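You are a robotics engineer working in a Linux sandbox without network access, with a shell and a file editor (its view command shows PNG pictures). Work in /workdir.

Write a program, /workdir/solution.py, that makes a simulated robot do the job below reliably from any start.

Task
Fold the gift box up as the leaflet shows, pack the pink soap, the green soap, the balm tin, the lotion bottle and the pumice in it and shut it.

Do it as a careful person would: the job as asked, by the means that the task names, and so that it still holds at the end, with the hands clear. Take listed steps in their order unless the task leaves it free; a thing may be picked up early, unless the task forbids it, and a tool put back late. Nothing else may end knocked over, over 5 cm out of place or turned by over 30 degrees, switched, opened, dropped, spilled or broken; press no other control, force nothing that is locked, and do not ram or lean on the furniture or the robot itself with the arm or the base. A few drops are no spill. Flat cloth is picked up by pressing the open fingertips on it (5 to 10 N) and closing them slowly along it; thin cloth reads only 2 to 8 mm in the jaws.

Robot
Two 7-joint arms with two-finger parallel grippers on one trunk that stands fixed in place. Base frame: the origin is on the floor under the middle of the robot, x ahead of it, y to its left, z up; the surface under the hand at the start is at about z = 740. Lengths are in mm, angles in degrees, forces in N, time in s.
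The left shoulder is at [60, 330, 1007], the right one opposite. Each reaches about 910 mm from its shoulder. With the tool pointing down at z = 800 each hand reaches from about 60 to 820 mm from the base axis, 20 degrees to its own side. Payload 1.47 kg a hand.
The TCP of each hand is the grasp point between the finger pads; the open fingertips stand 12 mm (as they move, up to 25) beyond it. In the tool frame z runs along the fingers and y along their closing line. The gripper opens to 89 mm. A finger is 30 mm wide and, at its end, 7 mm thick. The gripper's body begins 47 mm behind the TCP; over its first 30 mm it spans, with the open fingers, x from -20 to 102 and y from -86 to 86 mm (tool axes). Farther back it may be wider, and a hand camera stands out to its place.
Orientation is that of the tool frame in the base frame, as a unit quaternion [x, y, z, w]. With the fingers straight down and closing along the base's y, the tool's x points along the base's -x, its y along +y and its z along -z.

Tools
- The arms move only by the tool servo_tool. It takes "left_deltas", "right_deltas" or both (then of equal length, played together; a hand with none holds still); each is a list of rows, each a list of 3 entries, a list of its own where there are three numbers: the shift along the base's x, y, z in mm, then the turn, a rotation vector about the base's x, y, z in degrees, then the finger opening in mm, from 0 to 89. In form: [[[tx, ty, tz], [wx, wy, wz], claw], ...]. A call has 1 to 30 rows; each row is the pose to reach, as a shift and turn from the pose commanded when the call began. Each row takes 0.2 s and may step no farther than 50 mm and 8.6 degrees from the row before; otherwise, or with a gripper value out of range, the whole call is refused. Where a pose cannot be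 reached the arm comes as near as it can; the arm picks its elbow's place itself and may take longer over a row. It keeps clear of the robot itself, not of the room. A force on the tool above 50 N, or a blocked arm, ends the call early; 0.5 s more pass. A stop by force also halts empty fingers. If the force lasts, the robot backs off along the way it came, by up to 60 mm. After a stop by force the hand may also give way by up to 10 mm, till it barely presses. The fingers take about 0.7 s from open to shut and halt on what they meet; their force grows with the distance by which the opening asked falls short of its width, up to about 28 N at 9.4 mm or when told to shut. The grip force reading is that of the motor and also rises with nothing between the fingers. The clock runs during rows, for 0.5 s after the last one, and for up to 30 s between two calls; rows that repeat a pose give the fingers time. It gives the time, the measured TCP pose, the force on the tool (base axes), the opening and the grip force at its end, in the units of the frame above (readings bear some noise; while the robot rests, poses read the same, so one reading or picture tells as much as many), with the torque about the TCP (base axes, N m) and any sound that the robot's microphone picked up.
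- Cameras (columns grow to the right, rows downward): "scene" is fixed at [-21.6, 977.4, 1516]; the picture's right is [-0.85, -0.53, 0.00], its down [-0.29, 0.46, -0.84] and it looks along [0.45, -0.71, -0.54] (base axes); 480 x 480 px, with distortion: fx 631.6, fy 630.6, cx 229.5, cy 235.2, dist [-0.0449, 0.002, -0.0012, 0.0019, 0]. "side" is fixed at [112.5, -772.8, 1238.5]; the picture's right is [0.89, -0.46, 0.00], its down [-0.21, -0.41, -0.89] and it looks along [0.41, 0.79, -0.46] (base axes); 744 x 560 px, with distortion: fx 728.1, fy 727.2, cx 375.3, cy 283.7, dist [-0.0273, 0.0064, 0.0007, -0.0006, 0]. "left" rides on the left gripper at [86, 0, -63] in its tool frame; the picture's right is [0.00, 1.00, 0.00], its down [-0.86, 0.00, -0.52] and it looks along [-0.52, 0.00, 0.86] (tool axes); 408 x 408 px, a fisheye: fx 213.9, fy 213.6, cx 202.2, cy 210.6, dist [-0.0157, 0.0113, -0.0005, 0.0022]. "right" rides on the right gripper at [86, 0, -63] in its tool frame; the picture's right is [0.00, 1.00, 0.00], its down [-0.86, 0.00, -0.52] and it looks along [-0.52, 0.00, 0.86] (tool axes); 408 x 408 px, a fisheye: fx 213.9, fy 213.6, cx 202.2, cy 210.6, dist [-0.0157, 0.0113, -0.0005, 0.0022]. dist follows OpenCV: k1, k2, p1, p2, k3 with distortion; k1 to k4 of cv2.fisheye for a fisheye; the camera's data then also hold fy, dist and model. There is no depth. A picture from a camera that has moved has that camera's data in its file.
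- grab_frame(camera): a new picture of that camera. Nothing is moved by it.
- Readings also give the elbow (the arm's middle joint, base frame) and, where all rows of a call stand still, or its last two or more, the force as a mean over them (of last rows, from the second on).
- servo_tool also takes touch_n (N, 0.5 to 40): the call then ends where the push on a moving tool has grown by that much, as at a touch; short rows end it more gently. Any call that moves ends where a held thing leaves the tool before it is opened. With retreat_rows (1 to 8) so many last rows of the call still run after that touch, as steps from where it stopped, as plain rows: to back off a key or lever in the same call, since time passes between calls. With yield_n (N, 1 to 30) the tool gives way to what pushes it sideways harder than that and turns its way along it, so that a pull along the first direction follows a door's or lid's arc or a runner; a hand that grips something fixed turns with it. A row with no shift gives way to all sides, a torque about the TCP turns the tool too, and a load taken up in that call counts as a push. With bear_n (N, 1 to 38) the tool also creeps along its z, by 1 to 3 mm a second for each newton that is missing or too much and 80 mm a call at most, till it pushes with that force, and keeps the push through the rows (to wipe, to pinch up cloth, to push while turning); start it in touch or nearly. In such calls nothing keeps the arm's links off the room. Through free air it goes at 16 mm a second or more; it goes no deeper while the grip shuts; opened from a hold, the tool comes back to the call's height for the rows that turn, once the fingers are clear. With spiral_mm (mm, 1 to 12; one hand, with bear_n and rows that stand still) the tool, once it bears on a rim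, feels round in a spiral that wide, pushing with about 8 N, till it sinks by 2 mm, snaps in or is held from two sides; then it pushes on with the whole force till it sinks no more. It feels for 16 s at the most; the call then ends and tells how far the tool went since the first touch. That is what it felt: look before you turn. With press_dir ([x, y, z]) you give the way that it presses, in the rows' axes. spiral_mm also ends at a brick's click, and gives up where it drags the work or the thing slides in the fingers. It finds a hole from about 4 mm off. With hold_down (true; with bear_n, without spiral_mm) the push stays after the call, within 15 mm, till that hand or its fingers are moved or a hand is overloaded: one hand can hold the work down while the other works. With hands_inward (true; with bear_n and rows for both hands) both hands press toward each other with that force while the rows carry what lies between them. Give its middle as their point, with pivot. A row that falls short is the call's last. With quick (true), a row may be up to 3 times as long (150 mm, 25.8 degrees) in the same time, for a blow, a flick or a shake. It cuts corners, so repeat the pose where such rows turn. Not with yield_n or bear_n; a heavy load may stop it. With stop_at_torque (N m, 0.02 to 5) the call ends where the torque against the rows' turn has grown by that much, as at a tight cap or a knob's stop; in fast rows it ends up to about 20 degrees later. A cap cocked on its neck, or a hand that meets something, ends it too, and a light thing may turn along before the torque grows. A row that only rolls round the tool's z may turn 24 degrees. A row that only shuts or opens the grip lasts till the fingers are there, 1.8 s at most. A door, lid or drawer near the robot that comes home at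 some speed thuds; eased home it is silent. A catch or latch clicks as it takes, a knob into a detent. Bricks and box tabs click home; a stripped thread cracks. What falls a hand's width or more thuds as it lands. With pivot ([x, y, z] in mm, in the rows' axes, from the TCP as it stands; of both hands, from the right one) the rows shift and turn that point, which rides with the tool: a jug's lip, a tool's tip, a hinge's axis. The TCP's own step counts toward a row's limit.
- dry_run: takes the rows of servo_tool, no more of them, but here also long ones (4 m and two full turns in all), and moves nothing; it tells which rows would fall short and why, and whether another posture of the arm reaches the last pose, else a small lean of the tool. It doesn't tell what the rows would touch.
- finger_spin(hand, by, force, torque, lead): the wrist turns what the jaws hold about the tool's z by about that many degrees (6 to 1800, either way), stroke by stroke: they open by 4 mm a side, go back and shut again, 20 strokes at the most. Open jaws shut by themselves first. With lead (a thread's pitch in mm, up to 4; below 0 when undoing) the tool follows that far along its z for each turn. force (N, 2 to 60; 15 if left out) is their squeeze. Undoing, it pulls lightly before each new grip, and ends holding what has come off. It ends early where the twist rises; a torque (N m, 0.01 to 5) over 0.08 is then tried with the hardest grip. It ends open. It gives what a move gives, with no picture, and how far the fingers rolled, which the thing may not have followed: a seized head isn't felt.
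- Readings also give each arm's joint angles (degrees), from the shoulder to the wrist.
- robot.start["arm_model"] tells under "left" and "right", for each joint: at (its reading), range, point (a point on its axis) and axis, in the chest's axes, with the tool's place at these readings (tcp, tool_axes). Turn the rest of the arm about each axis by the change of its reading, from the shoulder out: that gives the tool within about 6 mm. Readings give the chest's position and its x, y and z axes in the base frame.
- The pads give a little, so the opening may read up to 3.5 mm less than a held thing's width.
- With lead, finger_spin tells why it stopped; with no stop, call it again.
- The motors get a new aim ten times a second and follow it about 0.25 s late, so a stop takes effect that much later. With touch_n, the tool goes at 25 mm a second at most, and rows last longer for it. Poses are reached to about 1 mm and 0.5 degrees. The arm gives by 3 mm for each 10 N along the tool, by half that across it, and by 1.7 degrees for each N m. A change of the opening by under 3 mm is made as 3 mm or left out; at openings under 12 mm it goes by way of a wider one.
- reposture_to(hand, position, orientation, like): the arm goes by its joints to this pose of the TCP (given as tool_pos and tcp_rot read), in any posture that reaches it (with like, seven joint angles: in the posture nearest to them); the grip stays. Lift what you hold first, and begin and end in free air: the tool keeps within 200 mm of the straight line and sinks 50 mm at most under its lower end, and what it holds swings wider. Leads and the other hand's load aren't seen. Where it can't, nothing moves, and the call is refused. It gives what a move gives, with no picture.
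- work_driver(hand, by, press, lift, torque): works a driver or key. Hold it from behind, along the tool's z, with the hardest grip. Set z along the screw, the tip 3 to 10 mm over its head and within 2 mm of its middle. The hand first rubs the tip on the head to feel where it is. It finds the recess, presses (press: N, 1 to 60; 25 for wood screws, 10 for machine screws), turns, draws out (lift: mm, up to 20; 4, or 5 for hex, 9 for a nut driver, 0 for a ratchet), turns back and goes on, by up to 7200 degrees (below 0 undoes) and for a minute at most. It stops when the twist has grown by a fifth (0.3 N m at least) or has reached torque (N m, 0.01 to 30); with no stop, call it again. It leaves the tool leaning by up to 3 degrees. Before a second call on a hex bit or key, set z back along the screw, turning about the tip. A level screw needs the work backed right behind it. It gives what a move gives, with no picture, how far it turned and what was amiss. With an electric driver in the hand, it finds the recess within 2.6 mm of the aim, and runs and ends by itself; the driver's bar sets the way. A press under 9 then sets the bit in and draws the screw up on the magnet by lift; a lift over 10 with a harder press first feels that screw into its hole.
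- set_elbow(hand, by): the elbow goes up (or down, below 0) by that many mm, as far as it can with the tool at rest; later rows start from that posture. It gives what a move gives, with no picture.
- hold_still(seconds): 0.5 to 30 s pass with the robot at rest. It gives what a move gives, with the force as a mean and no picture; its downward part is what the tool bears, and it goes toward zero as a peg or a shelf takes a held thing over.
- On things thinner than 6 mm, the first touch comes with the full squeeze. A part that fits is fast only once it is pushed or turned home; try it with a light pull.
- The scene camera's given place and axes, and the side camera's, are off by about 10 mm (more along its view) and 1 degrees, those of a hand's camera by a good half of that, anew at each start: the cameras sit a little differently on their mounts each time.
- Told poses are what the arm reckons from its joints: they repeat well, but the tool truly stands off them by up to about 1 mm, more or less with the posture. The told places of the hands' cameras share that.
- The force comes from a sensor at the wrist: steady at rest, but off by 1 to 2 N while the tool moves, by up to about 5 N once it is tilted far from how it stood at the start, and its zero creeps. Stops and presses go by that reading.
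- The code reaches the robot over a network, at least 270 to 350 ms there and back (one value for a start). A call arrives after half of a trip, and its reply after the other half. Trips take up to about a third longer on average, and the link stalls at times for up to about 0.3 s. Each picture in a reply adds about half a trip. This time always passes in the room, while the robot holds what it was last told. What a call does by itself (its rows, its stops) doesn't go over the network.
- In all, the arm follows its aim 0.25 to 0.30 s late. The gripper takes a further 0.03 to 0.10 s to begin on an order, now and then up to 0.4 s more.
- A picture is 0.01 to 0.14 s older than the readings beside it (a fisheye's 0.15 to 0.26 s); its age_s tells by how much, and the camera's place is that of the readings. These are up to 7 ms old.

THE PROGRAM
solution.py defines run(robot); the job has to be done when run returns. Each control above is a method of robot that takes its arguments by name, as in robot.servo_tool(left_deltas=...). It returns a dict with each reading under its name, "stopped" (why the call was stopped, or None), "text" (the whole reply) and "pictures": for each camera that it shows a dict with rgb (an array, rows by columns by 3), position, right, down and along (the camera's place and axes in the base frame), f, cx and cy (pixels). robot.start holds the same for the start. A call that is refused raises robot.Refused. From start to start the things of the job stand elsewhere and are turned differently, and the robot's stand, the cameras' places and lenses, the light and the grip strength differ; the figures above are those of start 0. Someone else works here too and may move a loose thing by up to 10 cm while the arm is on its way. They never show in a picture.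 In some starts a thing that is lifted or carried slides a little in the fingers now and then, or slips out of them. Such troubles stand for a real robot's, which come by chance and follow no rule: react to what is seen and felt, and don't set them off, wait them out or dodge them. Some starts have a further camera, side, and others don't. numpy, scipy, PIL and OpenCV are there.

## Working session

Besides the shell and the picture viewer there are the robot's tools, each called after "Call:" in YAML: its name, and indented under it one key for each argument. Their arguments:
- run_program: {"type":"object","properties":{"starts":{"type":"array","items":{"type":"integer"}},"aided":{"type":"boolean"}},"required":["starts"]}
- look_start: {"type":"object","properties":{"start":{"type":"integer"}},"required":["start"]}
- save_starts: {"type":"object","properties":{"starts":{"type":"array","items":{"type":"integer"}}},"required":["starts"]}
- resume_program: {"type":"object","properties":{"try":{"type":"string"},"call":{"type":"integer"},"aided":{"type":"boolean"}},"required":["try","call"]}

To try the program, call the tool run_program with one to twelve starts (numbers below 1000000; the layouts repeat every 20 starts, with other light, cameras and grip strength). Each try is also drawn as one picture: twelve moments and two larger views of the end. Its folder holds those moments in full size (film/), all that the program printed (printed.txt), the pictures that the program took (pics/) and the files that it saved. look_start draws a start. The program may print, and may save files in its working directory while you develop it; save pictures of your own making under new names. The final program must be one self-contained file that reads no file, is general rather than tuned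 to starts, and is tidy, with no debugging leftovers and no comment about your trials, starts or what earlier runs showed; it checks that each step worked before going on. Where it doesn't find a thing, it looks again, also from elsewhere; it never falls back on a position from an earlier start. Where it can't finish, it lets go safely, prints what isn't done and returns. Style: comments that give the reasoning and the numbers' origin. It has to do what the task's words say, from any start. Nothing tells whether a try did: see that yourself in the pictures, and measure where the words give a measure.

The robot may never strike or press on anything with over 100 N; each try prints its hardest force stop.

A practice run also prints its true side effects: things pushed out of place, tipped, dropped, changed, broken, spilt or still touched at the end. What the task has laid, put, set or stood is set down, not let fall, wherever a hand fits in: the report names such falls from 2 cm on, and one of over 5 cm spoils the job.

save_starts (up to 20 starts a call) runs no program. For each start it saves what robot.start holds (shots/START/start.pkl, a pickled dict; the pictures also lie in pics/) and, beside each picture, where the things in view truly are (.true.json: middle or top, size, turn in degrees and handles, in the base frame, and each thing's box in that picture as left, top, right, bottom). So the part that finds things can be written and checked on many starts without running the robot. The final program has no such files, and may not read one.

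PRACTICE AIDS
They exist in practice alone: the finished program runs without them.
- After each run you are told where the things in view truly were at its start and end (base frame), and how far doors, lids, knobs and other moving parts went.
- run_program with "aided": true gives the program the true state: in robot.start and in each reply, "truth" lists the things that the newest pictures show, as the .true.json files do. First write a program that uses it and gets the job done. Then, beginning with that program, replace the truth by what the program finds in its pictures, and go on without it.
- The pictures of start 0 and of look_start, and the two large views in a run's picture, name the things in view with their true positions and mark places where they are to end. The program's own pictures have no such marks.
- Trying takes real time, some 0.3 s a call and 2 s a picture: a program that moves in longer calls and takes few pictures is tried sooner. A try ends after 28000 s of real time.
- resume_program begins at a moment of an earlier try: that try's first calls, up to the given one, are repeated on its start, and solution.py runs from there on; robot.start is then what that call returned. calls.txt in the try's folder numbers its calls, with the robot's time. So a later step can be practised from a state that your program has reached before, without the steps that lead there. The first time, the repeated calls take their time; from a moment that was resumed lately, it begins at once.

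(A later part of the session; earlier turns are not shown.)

Call:
run_program:
  starts: [150,151,152,153,154,155,156,157,158,159]
  aided: true

```text
start 150: the program ran to its end; ended at 1234 s after 586 calls; force stops 0; side effects: none; picture: runs/087_start150/film.png
truly, at the start (base frame, mm): gift box middle [479.0, 269.0, 741.0], turned -53.0 degrees; pink soap middle [522.0, -214.0, 759.0], turned 21.0 degrees; gift box inside top [481.0, 271.0, 743.0], turned -53.0 degrees; green soap middle [605.0, -96.0, 759.0], turned 21.0 degrees; balm tin middle [636.0, -175.0, 758.0], turned 21.0 degrees; lotion bottle middle [498.0, -137.0, 759.0], turned 21.0 degrees; pumice middle [474.0, -61.0, 759.0], turned 21.0 degrees; gift box fittings board middle [555.0, -105.0, 744.0], turned 21.0 degrees; gift box front wall middle [401.0, 211.0, 741.0], turned to -0.0 degrees (shut 90.0, open 0.0); gift box wall top middle [379.0, 194.0, 741.0], turned to -0.0 degrees (shut 90.0, open 0.0); gift box inner wall middle [357.0, 178.0, 741.0], turned to -0.0 degrees (shut 90.0, open 0.0); gift box right front ear middle [472.0, 113.0, 741.0], turned to -0.0 degrees (shut 90.0, open 0.0); gift box right side middle [552.0, 173.0, 741.0], turned to 0.0 degrees (shut 90.0, open 0.0); gift box left front ear middle [327.0, 306.0, 741.0], turned to -0.0 degrees (shut 90.0, open 0.0); gift box left side middle [407.0, 366.0, 741.0], turned to 0.0 degrees (shut 90.0, open 0.0); gift box back wall middle [558.0, 328.0, 741.0], turned to -0.0 degrees (shut 90.0, open 0.0)
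truly, at the end (base frame, mm): gift box middle [428.0, 155.0, 741.0], turned -86.0 degrees; pink soap middle [402.0, 204.0, 753.0], turned -176.0 degrees; gift box inside top [430.0, 155.0, 743.0], turned -86.0 degrees; green soap middle [406.0, 153.0, 753.0], turned -176.0 degrees; balm tin middle [461.0, 204.0, 752.0], turned 130.0 degrees; lotion bottle middle [469.0, 135.0, 753.0], turned 94.0 degrees; pumice middle [413.0, 95.0, 753.0], turned -176.0 degrees; gift box right lid wing middle [436.0, 62.0, 771.0], turned to 87.7 degrees (shut 90.0, open 0.0); gift box right side middle [434.0, 58.0, 766.0], turned to 89.2 degrees (shut 90.0, open 0.0); gift box left lid wing middle [423.0, 247.0, 771.0], turned to 87.8 degrees (shut 90.0, open 0.0); gift box left side middle [422.0, 251.0, 766.0], turned to 89.7 degrees (shut 90.0, open 0.0); gift box left back ear middle [491.0, 229.0, 766.0], turned to 95.2 degrees (shut 90.0, open 0.0); gift box right back ear middle [501.0, 89.0, 766.0], turned to 94.7 degrees (shut 90.0, open 0.0); gift box lid middle [432.0, 155.0, 789.0], turned to 89.9 degrees (shut 90.0, open 0.0); gift box right front ear middle [362.0, 82.0, 766.0], turned to 89.6 degrees (shut 90.0, open 0.0); gift box back wall middle [502.0, 159.0, 766.0], turned to 90.6 degrees (shut 90.0, open 0.0)
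truly, parts that move: gift box front wall turns from 90 (shut) to 0 (open) degrees: -0 at the start, -0 to 90.6 on the way, 89.5 at the end; gift box wall top turns from 90 (shut) to 0 (open) degrees: -0 at the start, -0 to 82.4 on the way, 80.8 at the end; gift box inner wall turns from 90 (shut) to 0 (open) degrees: -0 at the start, -0 to 121.4 on the way, 98.2 at the end; gift box right front ear turns from 90 (shut) to 0 (open) degrees: -0 at the start, -6.9 to 160.7 on the way, 89.6 at the end; gift box right side turns from 90 (shut) to 0 (open) degrees: 0 at the start, 0 to 137.9 on the way, 89.2 at the end; gift box left front ear turns from 90 (shut) to 0 (open) degrees: -0 at the start, -5.5 to 157.5 on the way, 89.6 at the end; gift box left side turns from 90 (shut) to 0 (open) degrees: 0 at the start, 0 to 137.2 on the way, 89.7 at the end; gift box back wall turns from 90 (shut) to 0 (open) degrees: -0 at the start, -0.3 to 90.7 on the way, 90.6 at the end
[520] trying again: stopped in row 17 (right hand): the held thing left the tool; the commanded pose is now the mea

start 151: the program ran to its end; ended at 1188 s after 564 calls; force stops 0; side effects: none; picture: runs/087_start151/film.png
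truly, at the start (base frame, mm): gift box middle [366.0, 291.0, 741.0], turned -63.0 degrees; pink soap middle [335.0, -36.0, 759.0], turned -73.0 degrees; gift box inside top [367.0, 292.0, 743.0], turned -63.0 degrees; green soap middle [446.0, -128.0, 759.0], turned -73.0 degrees; balm tin middle [364.0, -153.0, 758.0], turned -73.0 degrees; lotion bottle middle [413.0, -18.0, 759.0], turned -73.0 degrees; pumice middle [491.0, 0.0, 759.0], turned -73.0 degrees; gift box back wall middle [454.0, 335.0, 741.0], turned to -0.0 degrees (shut 90.0, open 0.0); gift box right back ear middle [507.0, 227.0, 741.0], turned to 0.0 degrees (shut 90.0, open 0.0); gift box right side middle [420.0, 183.0, 741.0], turned to 0.0 degrees (shut 90.0, open 0.0); gift box lid middle [537.0, 377.0, 741.0], turned to -0.0 degrees (shut 90.0, open 0.0); gift box right lid wing middle [589.0, 280.0, 741.0], turned to 0.0 degrees (shut 90.0, open 0.0); gift box front wall middle [278.0, 247.0, 741.0], turned to -0.0 degrees (shut 90.0, open 0.0); gift box fittings board middle [441.0, -77.0, 744.0], turned -73.0 degrees; gift box right front ear middle [331.0, 138.0, 741.0], turned to -0.0 degrees (shut 90.0, open 0.0); gift box left back ear middle [399.0, 442.0, 741.0], turned to 0.0 degrees (shut 90.0, open 0.0)
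truly, at the end (base frame, mm): gift box middle [351.0, 193.0, 741.0], turned -86.0 degrees; pink soap middle [326.0, 247.0, 753.0], turned 4.0 degrees; gift box inside top [353.0, 194.0, 743.0], turned -86.0 degrees; green soap middle [329.0, 191.0, 753.0], turned 3.0 degrees; balm tin middle [384.0, 245.0, 752.0], turned 21.0 degrees; lotion bottle middle [394.0, 160.0, 753.0], turned -86.0 degrees; pumice middle [337.0, 136.0, 753.0], turned 4.0 degrees; gift box right lid wing middle [359.0, 101.0, 770.0], turned to 87.7 degrees (shut 90.0, open 0.0); gift box left lid wing middle [347.0, 286.0, 770.0], turned to 87.7 degrees (shut 90.0, open 0.0); gift box right side middle [357.0, 97.0, 766.0], turned to 89.4 degrees (shut 90.0, open 0.0); gift box left side middle [345.0, 290.0, 766.0], turned to 89.4 degrees (shut 90.0, open 0.0); gift box left back ear middle [416.0, 268.0, 766.0], turned to 91.9 degrees (shut 90.0, open 0.0); gift box right back ear middle [425.0, 128.0, 766.0], turned to 91.6 degrees (shut 90.0, open 0.0); gift box lid middle [356.0, 194.0, 788.0], turned to 90.7 degrees (shut 90.0, open 0.0); gift box right front ear middle [285.0, 122.0, 766.0], turned to 89.6 degrees (shut 90.0, open 0.0); gift box back wall middle [425.0, 198.0, 766.0], turned to 90.6 degrees (shut 90.0, open 0.0)
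truly, parts that move: gift box back wall turns from 90 (shut) to 0 (open) degrees: -0 at the start, -0.2 to 90.6 on the way, 90.6 at the end; gift box right back ear turns from 90 (shut) to 0 (open) degrees: 0 at the start, -8 to 166.7 on the way, 91.6 at the end; gift box right side turns from 90 (shut) to 0 (open) degrees: 0 at the start, 0 to 138.3 on the way, 89.4 at the end; gift box lid turns from 90 (shut) to 0 (open) degrees: -0 at the start, -0.2 to 90.7 on the way, 90.7 at the end; gift box right lid wing turns from 90 (shut) to 0 (open) degrees: 0 at the start, 0 to 92.9 on the way, 87.7 at the end; gift box front wall turns from 90 (shut) to 0 (open) degrees: -0 at the start, -0.2 to 90.6 on the way, 89.5 at the end; gift box right front ear turns from 90 (shut) to 0 (open) degrees: -0 at the start, -8 to 159.3 on the way, 89.6 at the end; gift box left back ear turns from 90 (shut) to 0 (open) degrees: 0 at the start, -8.3 to 160.6 on the way, 91.9 at the end

start 152: the program ran to its end; ended at 1166 s after 557 calls; force stops 0; side effects: none; picture: runs/087_start152/film.png
truly, at the start (base frame, mm): gift box middle [462.0, 222.0, 741.0], turned 17.0 degrees; pink soap middle [602.0, -85.0, 759.0], turned -147.0 degrees; gift box inside top [461.0, 224.0, 743.0], turned 17.0 degrees; green soap middle [544.0, -218.0, 759.0], turned -147.0 degrees; balm tin middle [498.0, -146.0, 758.0], turned -147.0 degrees; lotion bottle middle [641.0, -155.0, 759.0], turned -147.0 degrees; pumice middle [680.0, -225.0, 759.0], turned -147.0 degrees; gift box left side middle [346.0, 187.0, 741.0], turned to 0.0 degrees (shut 90.0, open 0.0); gift box front wall middle [490.0, 128.0, 741.0], turned to -0.0 degrees (shut 90.0, open 0.0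); gift box left front ear middle [375.0, 92.0, 741.0], turned to -0.0 degrees (shut 90.0, open 0.0); gift box wall top middle [498.0, 102.0, 741.0], turned to -0.0 degrees (shut 90.0, open 0.0); gift box fittings board middle [592.0, -199.0, 744.0], turned -147.0 degrees; gift box inner wall middle [506.0, 76.0, 741.0], turned to -0.0 degrees (shut 90.0, open 0.0); gift box back wall middle [433.0, 316.0, 741.0], turned to -0.0 degrees (shut 90.0, open 0.0); gift box left back ear middle [318.0, 281.0, 741.0], turned to 0.0 degrees (shut 90.0, open 0.0); gift box right side middle [577.0, 257.0, 741.0], turned to 0.0 degrees (shut 90.0, open 0.0)
truly, at the end (base frame, mm): gift box middle [399.0, 157.0, 741.0], turned -87.0 degrees; pink soap middle [371.0, 212.0, 753.0], turned 3.0 degrees; gift box inside top [400.0, 157.0, 743.0], turned -87.0 degrees; green soap middle [374.0, 157.0, 753.0], turned 2.0 degrees; balm tin middle [430.0, 211.0, 752.0], turned -81.0 degrees; lotion bottle middle [440.0, 127.0, 753.0], turned -86.0 degrees; pumice middle [379.0, 102.0, 753.0], turned 3.0 degrees; gift box right lid wing middle [406.0, 65.0, 771.0], turned to 87.6 degrees (shut 90.0, open 0.0); gift box left lid wing middle [395.0, 250.0, 771.0], turned to 87.7 degrees (shut 90.0, open 0.0); gift box right side middle [405.0, 61.0, 766.0], turned to 89.2 degrees (shut 90.0, open 0.0); gift box left side middle [393.0, 254.0, 766.0], turned to 89.3 degrees (shut 90.0, open 0.0); gift box left back ear middle [463.0, 231.0, 766.0], turned to 94.7 degrees (shut 90.0, open 0.0); gift box right back ear middle [471.0, 92.0, 766.0], turned to 94.4 degrees (shut 90.0, open 0.0); gift box lid middle [403.0, 158.0, 789.0], turned to 89.6 degrees (shut 90.0, open 0.0); gift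 box right front ear middle [332.0, 86.0, 766.0], turned to 89.6 degrees (shut 90.0, open 0.0); gift box back wall middle [472.0, 162.0, 766.0], turned to 90.7 degrees (shut 90.0, open 0.0)
truly, parts that move: gift box left side turns from 90 (shut) to 0 (open) degrees: 0 at the start, 0 to 139.2 on the way, 89.3 at the end; gift box front wall turns from 90 (shut) to 0 (open) degrees: -0 at the start, -0.1 to 90.6 on the way, 89.5 at the end; gift box left front ear turns from 90 (shut) to 0 (open) degrees: -0 at the start, -9.6 to 155.8 on the way, 89.6 at the end; gift box wall top turns from 90 (shut) to 0 (open) degrees: -0 at the start, -0 to 82.2 on the way, 80.3 at the end; gift box inner wall turns from 90 (shut) to 0 (open) degrees: -0 at the start, -0 to 121.5 on the way, 98.7 at the end; gift box back wall turns from 90 (shut) to 0 (open) degrees: -0 at the start, -0.2 to 90.7 on the way, 90.7 at the end; gift box left back ear turns from 90 (shut) to 0 (open) degrees: 0 at the start, -9.6 to 165.7 on the way, 94.7 at the end; gift box right side turns from 90 (shut) to 0 (open) degrees: 0 at the start, 0 to 138.6 on the way, 89.2 at the end
[436] trying again: the green soap did not go down into its place

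start 153: the program ran to its end; ended at 1088 s after 522 calls; force stops 0; side effects: none; picture: runs/087_start153/film.png
truly, at the start (base frame, mm): gift box middle [401.0, 265.0, 741.0], turned -78.0 degrees; pink soap middle [374.0, -7.0, 759.0], turned -120.0 degrees; gift box inside top [403.0, 265.0, 743.0], turned -78.0 degrees; green soap middle [384.0, -150.0, 759.0], turned -120.0 degrees; balm tin middle [310.0, -108.0, 758.0], turned -120.0 degrees; lotion bottle middle [441.0, -50.0, 759.0], turned -120.0 degrees; pumice middle [508.0, -94.0, 759.0], turned -120.0 degrees; gift box back wall middle [497.0, 285.0, 741.0], turned to -0.0 degrees (shut 90.0, open 0.0); gift box right back ear middle [522.0, 167.0, 741.0], turned to 0.0 degrees (shut 90.0, open 0.0); gift box fittings board middle [418.0, -112.0, 744.0], turned -120.0 degrees; gift box right side middle [426.0, 147.0, 741.0], turned to 0.0 degrees (shut 90.0, open 0.0); gift box lid middle [588.0, 305.0, 741.0], turned to 0.0 degrees (shut 90.0, open 0.0); gift box left back ear middle [471.0, 403.0, 741.0], turned to 0.0 degrees (shut 90.0, open 0.0); gift box left side middle [376.0, 383.0, 741.0], turned to 0.0 degrees (shut 90.0, open 0.0); gift box right lid wing middle [614.0, 198.0, 741.0], turned to 0.0 degrees (shut 90.0, open 0.0); gift box front wall middle [305.0, 244.0, 741.0], turned to -0.0 degrees (shut 90.0, open 0.0)
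truly, at the end (base frame, mm): gift box middle [315.0, 201.0, 741.0], turned -85.0 degrees; pink soap middle [289.0, 259.0, 753.0], turned 5.0 degrees; gift box inside top [317.0, 201.0, 743.0], turned -85.0 degrees; green soap middle [293.0, 204.0, 753.0], turned 4.0 degrees; balm tin middle [348.0, 257.0, 752.0], turned -40.0 degrees; lotion bottle middle [358.0, 174.0, 753.0], turned -86.0 degrees; pumice middle [300.0, 148.0, 753.0], turned 5.0 degrees; gift box right lid wing middle [324.0, 109.0, 771.0], turned to 87.6 degrees (shut 90.0, open 0.0); gift box left lid wing middle [309.0, 294.0, 771.0], turned to 87.6 degrees (shut 90.0, open 0.0); gift box right side middle [323.0, 105.0, 766.0], turned to 89.2 degrees (shut 90.0, open 0.0); gift box left side middle [307.0, 298.0, 766.0], turned to 89.2 degrees (shut 90.0, open 0.0); gift box left back ear middle [378.0, 276.0, 766.0], turned to 93.4 degrees (shut 90.0, open 0.0); gift box right back ear middle [390.0, 137.0, 766.0], turned to 93.3 degrees (shut 90.0, open 0.0); gift box lid middle [319.0, 201.0, 789.0], turned to 89.7 degrees (shut 90.0, open 0.0); gift box right front ear middle [250.0, 128.0, 766.0], turned to 89.6 degrees (shut 90.0, open 0.0); gift box back wall middle [389.0, 207.0, 766.0], turned to 90.6 degrees (shut 90.0, open 0.0)
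truly, parts that move: gift box back wall turns from 90 (shut) to 0 (open) degrees: -0 at the start, -0.3 to 90.6 on the way, 90.6 at the end; gift box right back ear turns from 90 (shut) to 0 (open) degrees: 0 at the start, -9.8 to 161.3 on the way, 93.3 at the end; gift box right side turns from 90 (shut) to 0 (open) degrees: 0 at the start, 0 to 139.2 on the way, 89.2 at the end; gift box lid turns from 90 (shut) to 0 (open) degrees: 0 at the start, -0.3 to 89.7 on the way, 89.7 at the end; gift box left back ear turns from 90 (shut) to 0 (open) degrees: 0 at the start, -9.1 to 163.4 on the way, 93.4 at the end; gift box left side turns from 90 (shut) to 0 (open) degrees: 0 at the start, 0 to 138.9 on the way, 89.2 at the end; gift box right lid wing turns from 90 (shut) to 0 (open) degrees: 0 at the start, 0 to 95.3 on the way, 87.6 at the end; gift box front wall turns from 90 (shut) to 0 (open) degrees: -0 at the start, -0.2 to 90.7 on the way, 89.5 at the end

start 154: the program ran to its end; ended at 1085 s after 521 calls; force stops 0; side effects: none; picture: runs/087_start154/film.png
truly, at the start (base frame, mm): gift box middle [475.0, 157.0, 741.0], turned -17.0 degrees; pink soap middle [526.0, -119.0, 759.0], turned -155.0 degrees; gift box inside top [476.0, 159.0, 743.0], turned -17.0 degrees; green soap middle [452.0, -242.0, 759.0], turned -155.0 degrees; balm tin middle [416.0, -165.0, 758.0], turned -155.0 degrees; lotion bottle middle [556.0, -193.0, 759.0], turned -155.0 degrees; pumice middle [585.0, -268.0, 759.0], turned -155.0 degrees; gift box front wall middle [447.0, 63.0, 741.0], turned to -0.0 degrees (shut 90.0, open 0.0); gift box wall top middle [439.0, 37.0, 741.0], turned to -0.0 degrees (shut 90.0, open 0.0); gift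 box left side middle [360.0, 192.0, 741.0], turned to 0.0 degrees (shut 90.0, open 0.0); gift box left front ear middle [331.0, 97.0, 741.0], turned to -0.0 degrees (shut 90.0, open 0.0); gift box inner wall middle [431.0, 11.0, 741.0], turned to -0.0 degrees (shut 90.0, open 0.0); gift box back wall middle [504.0, 251.0, 741.0], turned to -0.0 degrees (shut 90.0, open 0.0); gift box right side middle [591.0, 122.0, 741.0], turned to 0.0 degrees (shut 90.0, open 0.0); gift box right front ear middle [561.0, 27.0, 741.0], turned to -0.0 degrees (shut 90.0, open 0.0); gift box left back ear middle [388.0, 286.0, 741.0], turned to 0.0 degrees (shut 90.0, open 0.0)
truly, at the end (base frame, mm): gift box middle [340.0, 163.0, 741.0], turned -85.0 degrees; pink soap middle [315.0, 220.0, 753.0], turned 4.0 degrees; gift box inside top [342.0, 163.0, 743.0], turned -85.0 degrees; green soap middle [318.0, 166.0, 753.0], turned 3.0 degrees; balm tin middle [373.0, 220.0, 752.0], turned -61.0 degrees; lotion bottle middle [383.0, 134.0, 753.0], turned -86.0 degrees; pumice middle [325.0, 110.0, 753.0], turned 3.0 degrees; gift box right lid wing middle [349.0, 71.0, 771.0], turned to 87.7 degrees (shut 90.0, open 0.0); gift box right side middle [348.0, 66.0, 766.0], turned to 89.2 degrees (shut 90.0, open 0.0); gift box left lid wing middle [334.0, 256.0, 771.0], turned to 87.7 degrees (shut 90.0, open 0.0); gift box left side middle [332.0, 260.0, 766.0], turned to 89.2 degrees (shut 90.0, open 0.0); gift box left back ear middle [403.0, 238.0, 766.0], turned to 94.7 degrees (shut 90.0, open 0.0); gift box right back ear middle [414.0, 99.0, 766.0], turned to 93.5 degrees (shut 90.0, open 0.0); gift box lid middle [344.0, 163.0, 789.0], turned to 89.9 degrees (shut 90.0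, open 0.0); gift box right front ear middle [275.0, 90.0, 766.0], turned to 89.6 degrees (shut 90.0, open 0.0); gift box back wall middle [414.0, 169.0, 766.0], turned to 90.6 degrees (shut 90.0, open 0.0)
truly, parts that move: gift box front wall turns from 90 (shut) to 0 (open) degrees: -0 at the start, -0.2 to 90.7 on the way, 89.5 at the end; gift box wall top turns from 90 (shut) to 0 (open) degrees: -0 at the start, -0 to 79.6 on the way, 77.6 at the end; gift box left side turns from 90 (shut) to 0 (open) degrees: 0 at the start, 0 to 139 on the way, 89.2 at the end; gift box left front ear turns from 90 (shut) to 0 (open) degrees: -0 at the start, -9.4 to 156.7 on the way, 89.6 at the end; gift box inner wall turns from 90 (shut) to 0 (open) degrees: -0 at the start, -0 to 127.4 on the way, 101.3 at the end; gift box back wall turns from 90 (shut) to 0 (open) degrees: -0 at the start, -0.2 to 90.6 on the way, 90.6 at the end; gift box right side turns from 90 (shut) to 0 (open) degrees: 0 at the start, 0 to 139.3 on the way, 89.2 at the end; gift box right front ear turns from 90 (shut) to 0 (open) degrees: -0 at the start, -9.9 to 156.5 on the way, 89.6 at the end

start 155: the program ran to its end; ended at 1192 s after 554 calls; force stops 0; side effects: none; picture: runs/087_start155/film.png
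truly, at the start (base frame, mm): gift box middle [431.0, 297.0, 741.0], turned -91.0 degrees; pink soap middle [332.0, -74.0, 759.0], turned -57.0 degrees; gift box inside top [433.0, 297.0, 743.0], turned -91.0 degrees; green soap middle [464.0, -131.0, 759.0], turned -57.0 degrees; balm tin middle [393.0, -177.0, 758.0], turned -57.0 degrees; lotion bottle middle [402.0, -34.0, 759.0], turned -57.0 degrees; pumice middle [472.0, 5.0, 759.0], turned -57.0 degrees; gift box fittings board middle [446.0, -84.0, 744.0], turned -57.0 degrees; gift box front wall middle [333.0, 300.0, 741.0], turned to -0.0 degrees (shut 90.0, open 0.0); gift box wall top middle [305.0, 300.0, 741.0], turned to -0.0 degrees (shut 90.0, open 0.0); gift box right side middle [428.0, 177.0, 741.0], turned to 0.0 degrees (shut 90.0, open 0.0); gift box right front ear middle [328.0, 179.0, 741.0], turned to -0.0 degrees (shut 90.0, open 0.0); gift box inner wall middle [278.0, 301.0, 741.0], turned to 0.0 degrees (shut 90.0, open 0.0); gift box back wall middle [529.0, 295.0, 741.0], turned to -0.0 degrees (shut 90.0, open 0.0); gift box right back ear middle [526.0, 175.0, 741.0], turned to 0.0 degrees (shut 90.0, open 0.0); gift box left side middle [434.0, 418.0, 741.0], turned to 0.0 degrees (shut 90.0, open 0.0)
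truly, at the end (base frame, mm): gift box middle [322.0, 221.0, 741.0], turned -87.0 degrees; pink soap middle [297.0, 279.0, 753.0], turned 2.0 degrees; gift box inside top [324.0, 221.0, 743.0], turned -87.0 degrees; green soap middle [299.0, 225.0, 753.0], turned 1.0 degrees; balm tin middle [356.0, 277.0, 752.0], turned 35.0 degrees; lotion bottle middle [363.0, 191.0, 753.0], turned -88.0 degrees; pumice middle [306.0, 168.0, 753.0], turned 3.0 degrees; gift box right lid wing middle [328.0, 129.0, 771.0], turned to 87.7 degrees (shut 90.0, open 0.0); gift box left lid wing middle [319.0, 314.0, 771.0], turned to 87.7 degrees (shut 90.0, open 0.0); gift box right side middle [326.0, 124.0, 766.0], turned to 89.3 degrees (shut 90.0, open 0.0); gift box left side middle [317.0, 318.0, 766.0], turned to 89.2 degrees (shut 90.0, open 0.0); gift box left back ear middle [387.0, 294.0, 766.0], turned to 94.5 degrees (shut 90.0, open 0.0); gift box right back ear middle [393.0, 154.0, 766.0], turned to 95.1 degrees (shut 90.0, open 0.0); gift box lid middle [326.0, 221.0, 789.0], turned to 89.7 degrees (shut 90.0, open 0.0); gift box right front ear middle [254.0, 150.0, 766.0], turned to 89.6 degrees (shut 90.0, open 0.0); gift box back wall middle [396.0, 224.0, 766.0], turned to 90.7 degrees (shut 90.0, open 0.0)
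truly, parts that move: gift box front wall turns from 90 (shut) to 0 (open) degrees: -0 at the start, -0.1 to 90.7 on the way, 89.5 at the end; gift box wall top turns from 90 (shut) to 0 (open) degrees: -0 at the start, -0 to 81.9 on the way, 80 at the end; gift box right side turns from 90 (shut) to 0 (open) degrees: 0 at the start, 0 to 139.1 on the way, 89.3 at the end; gift box right front ear turns from 90 (shut) to 0 (open) degrees: -0 at the start, -9.6 to 158.5 on the way, 89.6 at the end; gift box inner wall turns from 90 (shut) to 0 (open) degrees: 0 at the start, 0 to 126.3 on the way, 99 at the end; gift box back wall turns from 90 (shut) to 0 (open) degrees: -0 at the start, -0.2 to 90.7 on the way, 90.7 at the end; gift box right back ear turns from 90 (shut) to 0 (open) degrees: 0 at the start, -9.6 to 165.7 on the way, 95.1 at the end; gift box left side turns from 90 (shut) to 0 (open) degrees: 0 at the start, 0 to 140.6 on the way, 89.2 at the end

start 156: the program ran to its end; ended at 1121 s after 529 calls; force stops 0; side effects: none; picture: runs/087_start156/film.png
truly, at the start (base frame, mm): gift box middle [439.0, 58.0, 741.0], turned -66.0 degrees; pink soap middle [442.0, -409.0, 759.0], turned 27.0 degrees; gift box inside top [441.0, 59.0, 743.0], turned -66.0 degrees; green soap middle [513.0, -284.0, 759.0], turned 27.0 degrees; balm tin middle [551.0, -360.0, 758.0], turned 27.0 degrees; lotion bottle middle [410.0, -335.0, 759.0], turned 27.0 degrees; pumice middle [379.0, -262.0, 759.0], turned 27.0 degrees; gift box fittings board middle [464.0, -297.0, 744.0], turned 27.0 degrees; gift box right side middle [488.0, -53.0, 741.0], turned to 0.0 degrees (shut 90.0, open 0.0); gift box back wall middle [529.0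, 97.0, 741.0], turned to -0.0 degrees (shut 90.0, open 0.0); gift box front wall middle [349.0, 18.0, 741.0], turned to -0.0 degrees (shut 90.0, open 0.0); gift box right back ear middle [577.0, -13.0, 741.0], turned to 0.0 degrees (shut 90.0, open 0.0); gift box right front ear middle [396.0, -93.0, 741.0], turned to -0.0 degrees (shut 90.0, open 0.0); gift box wall top middle [324.0, 7.0, 741.0], turned to -0.0 degrees (shut 90.0, open 0.0); gift box inner wall middle [299.0, -4.0, 741.0], turned to 0.0 degrees (shut 90.0, open 0.0); gift box left side middle [390.0, 168.0, 741.0], turned to 0.0 degrees (shut 90.0, open 0.0)
truly, at the end (base frame, mm): gift box middle [338.0, 145.0, 741.0], turned -85.0 degrees; pink soap middle [312.0, 200.0, 753.0], turned -175.0 degrees; gift box inside top [340.0, 145.0, 743.0], turned -85.0 degrees; green soap middle [316.0, 146.0, 753.0], turned -177.0 degrees; balm tin middle [370.0, 201.0, 752.0], turned 151.0 degrees; lotion bottle middle [380.0, 132.0, 753.0], turned 95.0 degrees; pumice middle [324.0, 90.0, 753.0], turned -176.0 degrees; gift box right lid wing middle [347.0, 52.0, 771.0], turned to 87.6 degrees (shut 90.0, open 0.0); gift box left lid wing middle [332.0, 237.0, 771.0], turned to 87.7 degrees (shut 90.0, open 0.0); gift box right side middle [346.0, 48.0, 766.0], turned to 89.1 degrees (shut 90.0, open 0.0); gift box left side middle [331.0, 241.0, 766.0], turned to 89.2 degrees (shut 90.0, open 0.0); gift box left back ear middle [402.0, 220.0, 766.0], turned to 93.4 degrees (shut 90.0, open 0.0); gift box right back ear middle [413.0, 81.0, 766.0], turned to 92.4 degrees (shut 90.0, open 0.0); gift box lid middle [343.0, 145.0, 789.0], turned to 89.5 degrees (shut 90.0, open 0.0); gift box right front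 ear middle [273.0, 72.0, 766.0], turned to 89.6 degrees (shut 90.0, open 0.0); gift box back wall middle [412.0, 151.0, 766.0], turned to 90.6 degrees (shut 90.0, open 0.0)
truly, parts that move: gift box right side turns from 90 (shut) to 0 (open) degrees: 0 at the start, 0 to 139.8 on the way, 89.1 at the end; gift box back wall turns from 90 (shut) to 0 (open) degrees: -0 at the start, -0.2 to 90.6 on the way, 90.6 at the end; gift box front wall turns from 90 (shut) to 0 (open) degrees: -0 at the start, -0.2 to 90.7 on the way, 89.5 at the end; gift box right back ear turns from 90 (shut) to 0 (open) degrees: 0 at the start, -10.9 to 160.6 on the way, 92.4 at the end; gift box right front ear turns from 90 (shut) to 0 (open) degrees: -0 at the start, -10.9 to 152.6 on the way, 89.6 at the end; gift box wall top turns from 90 (shut) to 0 (open) degrees: -0 at the start, -0 to 82.1 on the way, 80.1 at the end; gift box inner wall turns from 90 (shut) to 0 (open) degrees: 0 at the start, 0 to 126.5 on the way, 98.9 at the end; gift box left side turns from 90 (shut) to 0 (open) degrees: 0 at the start, 0 to 138.5 on the way, 89.2 at the end
[387] trying again: the pink soap is no longer where it was seen

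start 157: the program ran to its end; ended at 1125 s after 518 calls; force stops 0; side effects: none; picture: runs/087_start157/film.png
truly, at the start (base frame, mm): gift box middle [427.0, 86.0, 741.0], turned -62.0 degrees; pink soap middle [407.0, -176.0, 759.0], turned -109.0 degrees; gift box inside top [428.0, 87.0, 743.0], turned -62.0 degrees; green soap middle [443.0, -316.0, 759.0], turned -109.0 degrees; balm tin middle [363.0, -288.0, 758.0], turned -109.0 degrees; lotion bottle middle [481.0, -207.0, 759.0], turned -109.0 degrees; pumice middle [555.0, -238.0, 759.0], turned -109.0 degrees; gift box right side middle [483.0, -20.0, 741.0], turned to 0.0 degrees (shut 90.0, open 0.0); gift box right front ear middle [395.0, -67.0, 741.0], turned to -0.0 degrees (shut 90.0, open 0.0); gift box right back ear middle [569.0, 25.0, 741.0], turned to 0.0 degrees (shut 90.0, open 0.0); gift box front wall middle [340.0, 40.0, 741.0], turned to -0.0 degrees (shut 90.0, open 0.0); gift box back wall middle [514.0, 132.0, 741.0], turned to -0.0 degrees (shut 90.0, open 0.0); gift box wall top middle [316.0, 27.0, 741.0], turned to -0.0 degrees (shut 90.0, open 0.0); gift box inner wall middle [292.0, 15.0, 741.0], turned to -0.0 degrees (shut 90.0, open 0.0); gift box fittings board middle [469.0, -272.0, 744.0], turned -109.0 degrees; gift box right lid wing middle [650.0, 80.0, 741.0], turned to 0.0 degrees (shut 90.0, open 0.0)
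truly, at the end (base frame, mm): gift box middle [362.0, 139.0, 741.0], turned -86.0 degrees; pink soap middle [338.0, 195.0, 753.0], turned 4.0 degrees; gift box inside top [364.0, 139.0, 743.0], turned -86.0 degrees; green soap middle [338.0, 142.0, 753.0], turned 3.0 degrees; balm tin middle [396.0, 195.0, 752.0], turned 0.0 degrees; lotion bottle middle [404.0, 108.0, 753.0], turned -86.0 degrees; pumice middle [347.0, 86.0, 753.0], turned 4.0 degrees; gift box right lid wing middle [370.0, 47.0, 770.0], turned to 87.7 degrees (shut 90.0, open 0.0); gift box left lid wing middle [357.0, 232.0, 770.0], turned to 87.7 degrees (shut 90.0, open 0.0); gift box right side middle [369.0, 43.0, 766.0], turned to 89.2 degrees (shut 90.0, open 0.0); gift box left side middle [355.0, 236.0, 766.0], turned to 89.3 degrees (shut 90.0, open 0.0); gift box left back ear middle [426.0, 214.0, 766.0], turned to 93.8 degrees (shut 90.0, open 0.0); gift box right back ear middle [436.0, 74.0, 766.0], turned to 93.3 degrees (shut 90.0, open 0.0); gift box lid middle [367.0, 140.0, 789.0], turned to 90.2 degrees (shut 90.0, open 0.0); gift box right front ear middle [296.0, 67.0, 766.0], turned to 89.6 degrees (shut 90.0, open 0.0); gift box back wall middle [436.0, 144.0, 766.0], turned to 90.6 degrees (shut 90.0, open 0.0)
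truly, parts that move: gift box right side turns from 90 (shut) to 0 (open) degrees: 0 at the start, 0 to 138.9 on the way, 89.2 at the end; gift box right front ear turns from 90 (shut) to 0 (open) degrees: -0 at the start, -9.1 to 157.4 on the way, 89.6 at the end; gift box right back ear turns from 90 (shut) to 0 (open) degrees: 0 at the start, -9.1 to 162.7 on the way, 93.3 at the end; gift box front wall turns from 90 (shut) to 0 (open) degrees: -0 at the start, -0.2 to 90.7 on the way, 89.5 at the end; gift box back wall turns from 90 (shut) to 0 (open) degrees: -0 at the start, -0.4 to 90.6 on the way, 90.6 at the end; gift box wall top turns from 90 (shut) to 0 (open) degrees: -0 at the start, -0 to 80.1 on the way, 78.6 at the end; gift box inner wall turns from 90 (shut) to 0 (open) degrees: -0 at the start, -0 to 123.9 on the way, 100.3 at the end; gift box right lid wing turns from 90 (shut) to 0 (open) degrees: 0 at the start, 0 to 94.9 on the way, 87.7 at the end

start 158: the program ran to its end; ended at 1181 s after 537 calls; force stops 0; side effects: none; picture: runs/087_start158/film.png
truly, at the start (base frame, mm): gift box middle [435.0, 225.0, 741.0], turned -37.0 degrees; pink soap middle [509.0, -49.0, 759.0], turned -161.0 degrees; gift box inside top [436.0, 227.0, 743.0], turned -37.0 degrees; green soap middle [421.0, -164.0, 759.0], turned -161.0 degrees; balm tin middle [394.0, -84.0, 758.0], turned -161.0 degrees; lotion bottle middle [530.0, -127.0, 759.0], turned -161.0 degrees; pumice middle [551.0, -204.0, 759.0], turned -161.0 degrees; gift box right side middle [532.0, 153.0, 741.0], turned to 0.0 degrees (shut 90.0, open 0.0); gift box back wall middle [494.0, 304.0, 741.0], turned to -0.0 degrees (shut 90.0, open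 0.0); gift box right back ear middle [590.0, 232.0, 741.0], turned to 0.0 degrees (shut 90.0, open 0.0); gift box front wall middle [376.0, 147.0, 741.0], turned to -0.0 degrees (shut 90.0, open 0.0); gift box right front ear middle [472.0, 73.0, 741.0], turned to -0.0 degrees (shut 90.0, open 0.0); gift box wall top middle [360.0, 125.0, 741.0], turned to -0.0 degrees (shut 90.0, open 0.0); gift box inner wall middle [344.0, 103.0, 741.0], turned to -0.0 degrees (shut 90.0, open 0.0); gift box left side middle [338.0, 297.0, 741.0], turned to 0.0 degrees (shut 90.0, open 0.0); gift box lid middle [549.0, 379.0, 741.0], turned to 0.0 degrees (shut 90.0, open 0.0)
truly, at the end (base frame, mm): gift box middle [339.0, 202.0, 741.0], turned -87.0 degrees; pink soap middle [317.0, 259.0, 753.0], turned 3.0 degrees; gift box inside top [341.0, 202.0, 743.0], turned -87.0 degrees; green soap middle [322.0, 204.0, 753.0], turned 4.0 degrees; balm tin middle [375.0, 258.0, 752.0], turned -69.0 degrees; lotion bottle middle [383.0, 171.0, 753.0], turned -87.0 degrees; pumice middle [326.0, 150.0, 753.0], turned 2.0 degrees; gift box right lid wing middle [346.0, 109.0, 771.0], turned to 87.6 degrees (shut 90.0, open 0.0); gift box left lid wing middle [335.0, 294.0, 771.0], turned to 87.6 degrees (shut 90.0, open 0.0); gift box right side middle [345.0, 105.0, 766.0], turned to 89.1 degrees (shut 90.0, open 0.0); gift box left side middle [333.0, 298.0, 766.0], turned to 89.1 degrees (shut 90.0, open 0.0); gift box left back ear middle [403.0, 276.0, 766.0], turned to 94.1 degrees (shut 90.0, open 0.0); gift box right back ear middle [412.0, 136.0, 766.0], turned to 93.9 degrees (shut 90.0, open 0.0); gift box lid middle [343.0, 202.0, 789.0], turned to 89.5 degrees (shut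 90.0, open 0.0); gift box right front ear middle [272.0, 130.0, 766.0], turned to 89.6 degrees (shut 90.0, open 0.0); gift box back wall middle [413.0, 206.0, 766.0], turned to 90.6 degrees (shut 90.0, open 0.0)
truly, parts that move: gift box right side turns from 90 (shut) to 0 (open) degrees: 0 at the start, 0 to 139.6 on the way, 89.1 at the end; gift box back wall turns from 90 (shut) to 0 (open) degrees: -0 at the start, -0.2 to 90.6 on the way, 90.6 at the end; gift box right back ear turns from 90 (shut) to 0 (open) degrees: 0 at the start, -10.5 to 163.3 on the way, 93.9 at the end; gift box front wall turns from 90 (shut) to 0 (open) degrees: -0 at the start, -0.2 to 90.7 on the way, 89.5 at the end; gift box right front ear turns from 90 (shut) to 0 (open) degrees: -0 at the start, -10.5 to 158.4 on the way, 89.6 at the end; gift box wall top turns from 90 (shut) to 0 (open) degrees: -0 at the start, -0 to 82.3 on the way, 79.9 at the end; gift box inner wall turns from 90 (shut) to 0 (open) degrees: -0 at the start, -0 to 134.7 on the way, 99.1 at the end; gift box left side turns from 90 (shut) to 0 (open) degrees: 0 at the start, 0 to 139.8 on the way, 89.1 at the end

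start 159: the program ran to its end; ended at 1113 s after 524 calls; force stops 0; side effects: none; picture: runs/087_start159/film.png
truly, at the start (base frame, mm): gift box middle [452.0, 239.0, 741.0], turned -118.0 degrees; pink soap middle [603.0, -172.0, 759.0], turned 135.0 degrees; gift box inside top [454.0, 238.0, 743.0], turned -118.0 degrees; green soap middle [461.0, -144.0, 759.0], turned 135.0 degrees; balm tin middle [521.0, -83.0, 758.0], turned 135.0 degrees; lotion bottle middle [542.0, -225.0, 759.0], turned 135.0 degrees; pumice middle [482.0, -278.0, 759.0], turned 135.0 degrees; gift box right side middle [396.0, 132.0, 741.0], turned to 0.0 degrees (shut 90.0, open 0.0); gift box right back ear middle [483.0, 87.0, 741.0], turned to 0.0 degrees (shut 90.0, open 0.0); gift box fittings board middle [489.0, -186.0, 744.0], turned 135.0 degrees; gift box back wall middle [539.0, 193.0, 741.0], turned to -0.0 degrees (shut 90.0, open 0.0); gift box right front ear middle [308.0, 179.0, 741.0], turned to -0.0 degrees (shut 90.0, open 0.0); gift box front wall middle [365.0, 284.0, 741.0], turned to -0.0 degrees (shut 90.0, open 0.0); gift box right lid wing middle [573.0, 51.0, 741.0], turned to 0.0 degrees (shut 90.0, open 0.0); gift box wall top middle [341.0, 297.0, 741.0], turned to -0.0 degrees (shut 90.0, open 0.0); gift box lid middle [621.0, 150.0, 741.0], turned to 0.0 degrees (shut 90.0, open 0.0)
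truly, at the end (base frame, mm): gift box middle [344.0, 200.0, 741.0], turned -86.0 degrees; pink soap middle [319.0, 255.0, 753.0], turned -176.0 degrees; gift box inside top [346.0, 200.0, 743.0], turned -86.0 degrees; green soap middle [322.0, 201.0, 753.0], turned -176.0 degrees; balm tin middle [379.0, 255.0, 752.0], turned -132.0 degrees; lotion bottle middle [387.0, 186.0, 753.0], turned 94.0 degrees; pumice middle [329.0, 145.0, 753.0], turned -176.0 degrees; gift box right lid wing middle [351.0, 107.0, 771.0], turned to 87.6 degrees (shut 90.0, open 0.0); gift box left lid wing middle [339.0, 292.0, 771.0], turned to 87.7 degrees (shut 90.0, open 0.0); gift box right side middle [350.0, 103.0, 766.0], turned to 89.2 degrees (shut 90.0, open 0.0); gift box left side middle [338.0, 296.0, 766.0], turned to 89.3 degrees (shut 90.0, open 0.0); gift box left back ear middle [408.0, 274.0, 766.0], turned to 94.1 degrees (shut 90.0, open 0.0); gift box right back ear middle [417.0, 134.0, 766.0], turned to 94.8 degrees (shut 90.0, open 0.0); gift box lid middle [348.0, 200.0, 789.0], turned to 89.5 degrees (shut 90.0, open 0.0); gift box right front ear middle [277.0, 128.0, 766.0], turned to 89.6 degrees (shut 90.0, open 0.0); gift box back wall middle [418.0, 204.0, 766.0], turned to 90.7 degrees (shut 90.0, open 0.0)
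truly, parts that move: gift box right side turns from 90 (shut) to 0 (open) degrees: 0 at the start, 0 to 138.9 on the way, 89.2 at the end; gift box right back ear turns from 90 (shut) to 0 (open) degrees: 0 at the start, -9.1 to 165.7 on the way, 94.8 at the end; gift box back wall turns from 90 (shut) to 0 (open) degrees: -0 at the start, -0.2 to 90.7 on the way, 90.7 at the end; gift box right front ear turns from 90 (shut) to 0 (open) degrees: -0 at the start, -9.1 to 159.7 on the way, 89.6 at the end; gift box front wall turns from 90 (shut) to 0 (open) degrees: -0 at the start, -0.2 to 90.7 on the way, 89.5 at the end; gift box right lid wing turns from 90 (shut) to 0 (open) degrees: 0 at the start, 0 to 91.8 on the way, 87.6 at the end; gift box wall top turns from 90 (shut) to 0 (open) degrees: -0 at the start, -0 to 81.5 on the way, 79.4 at the end; gift box lid turns from 90 (shut) to 0 (open) degrees: 0 at the start, -0.2 to 89.5 on the way, 89.5 at the end
```

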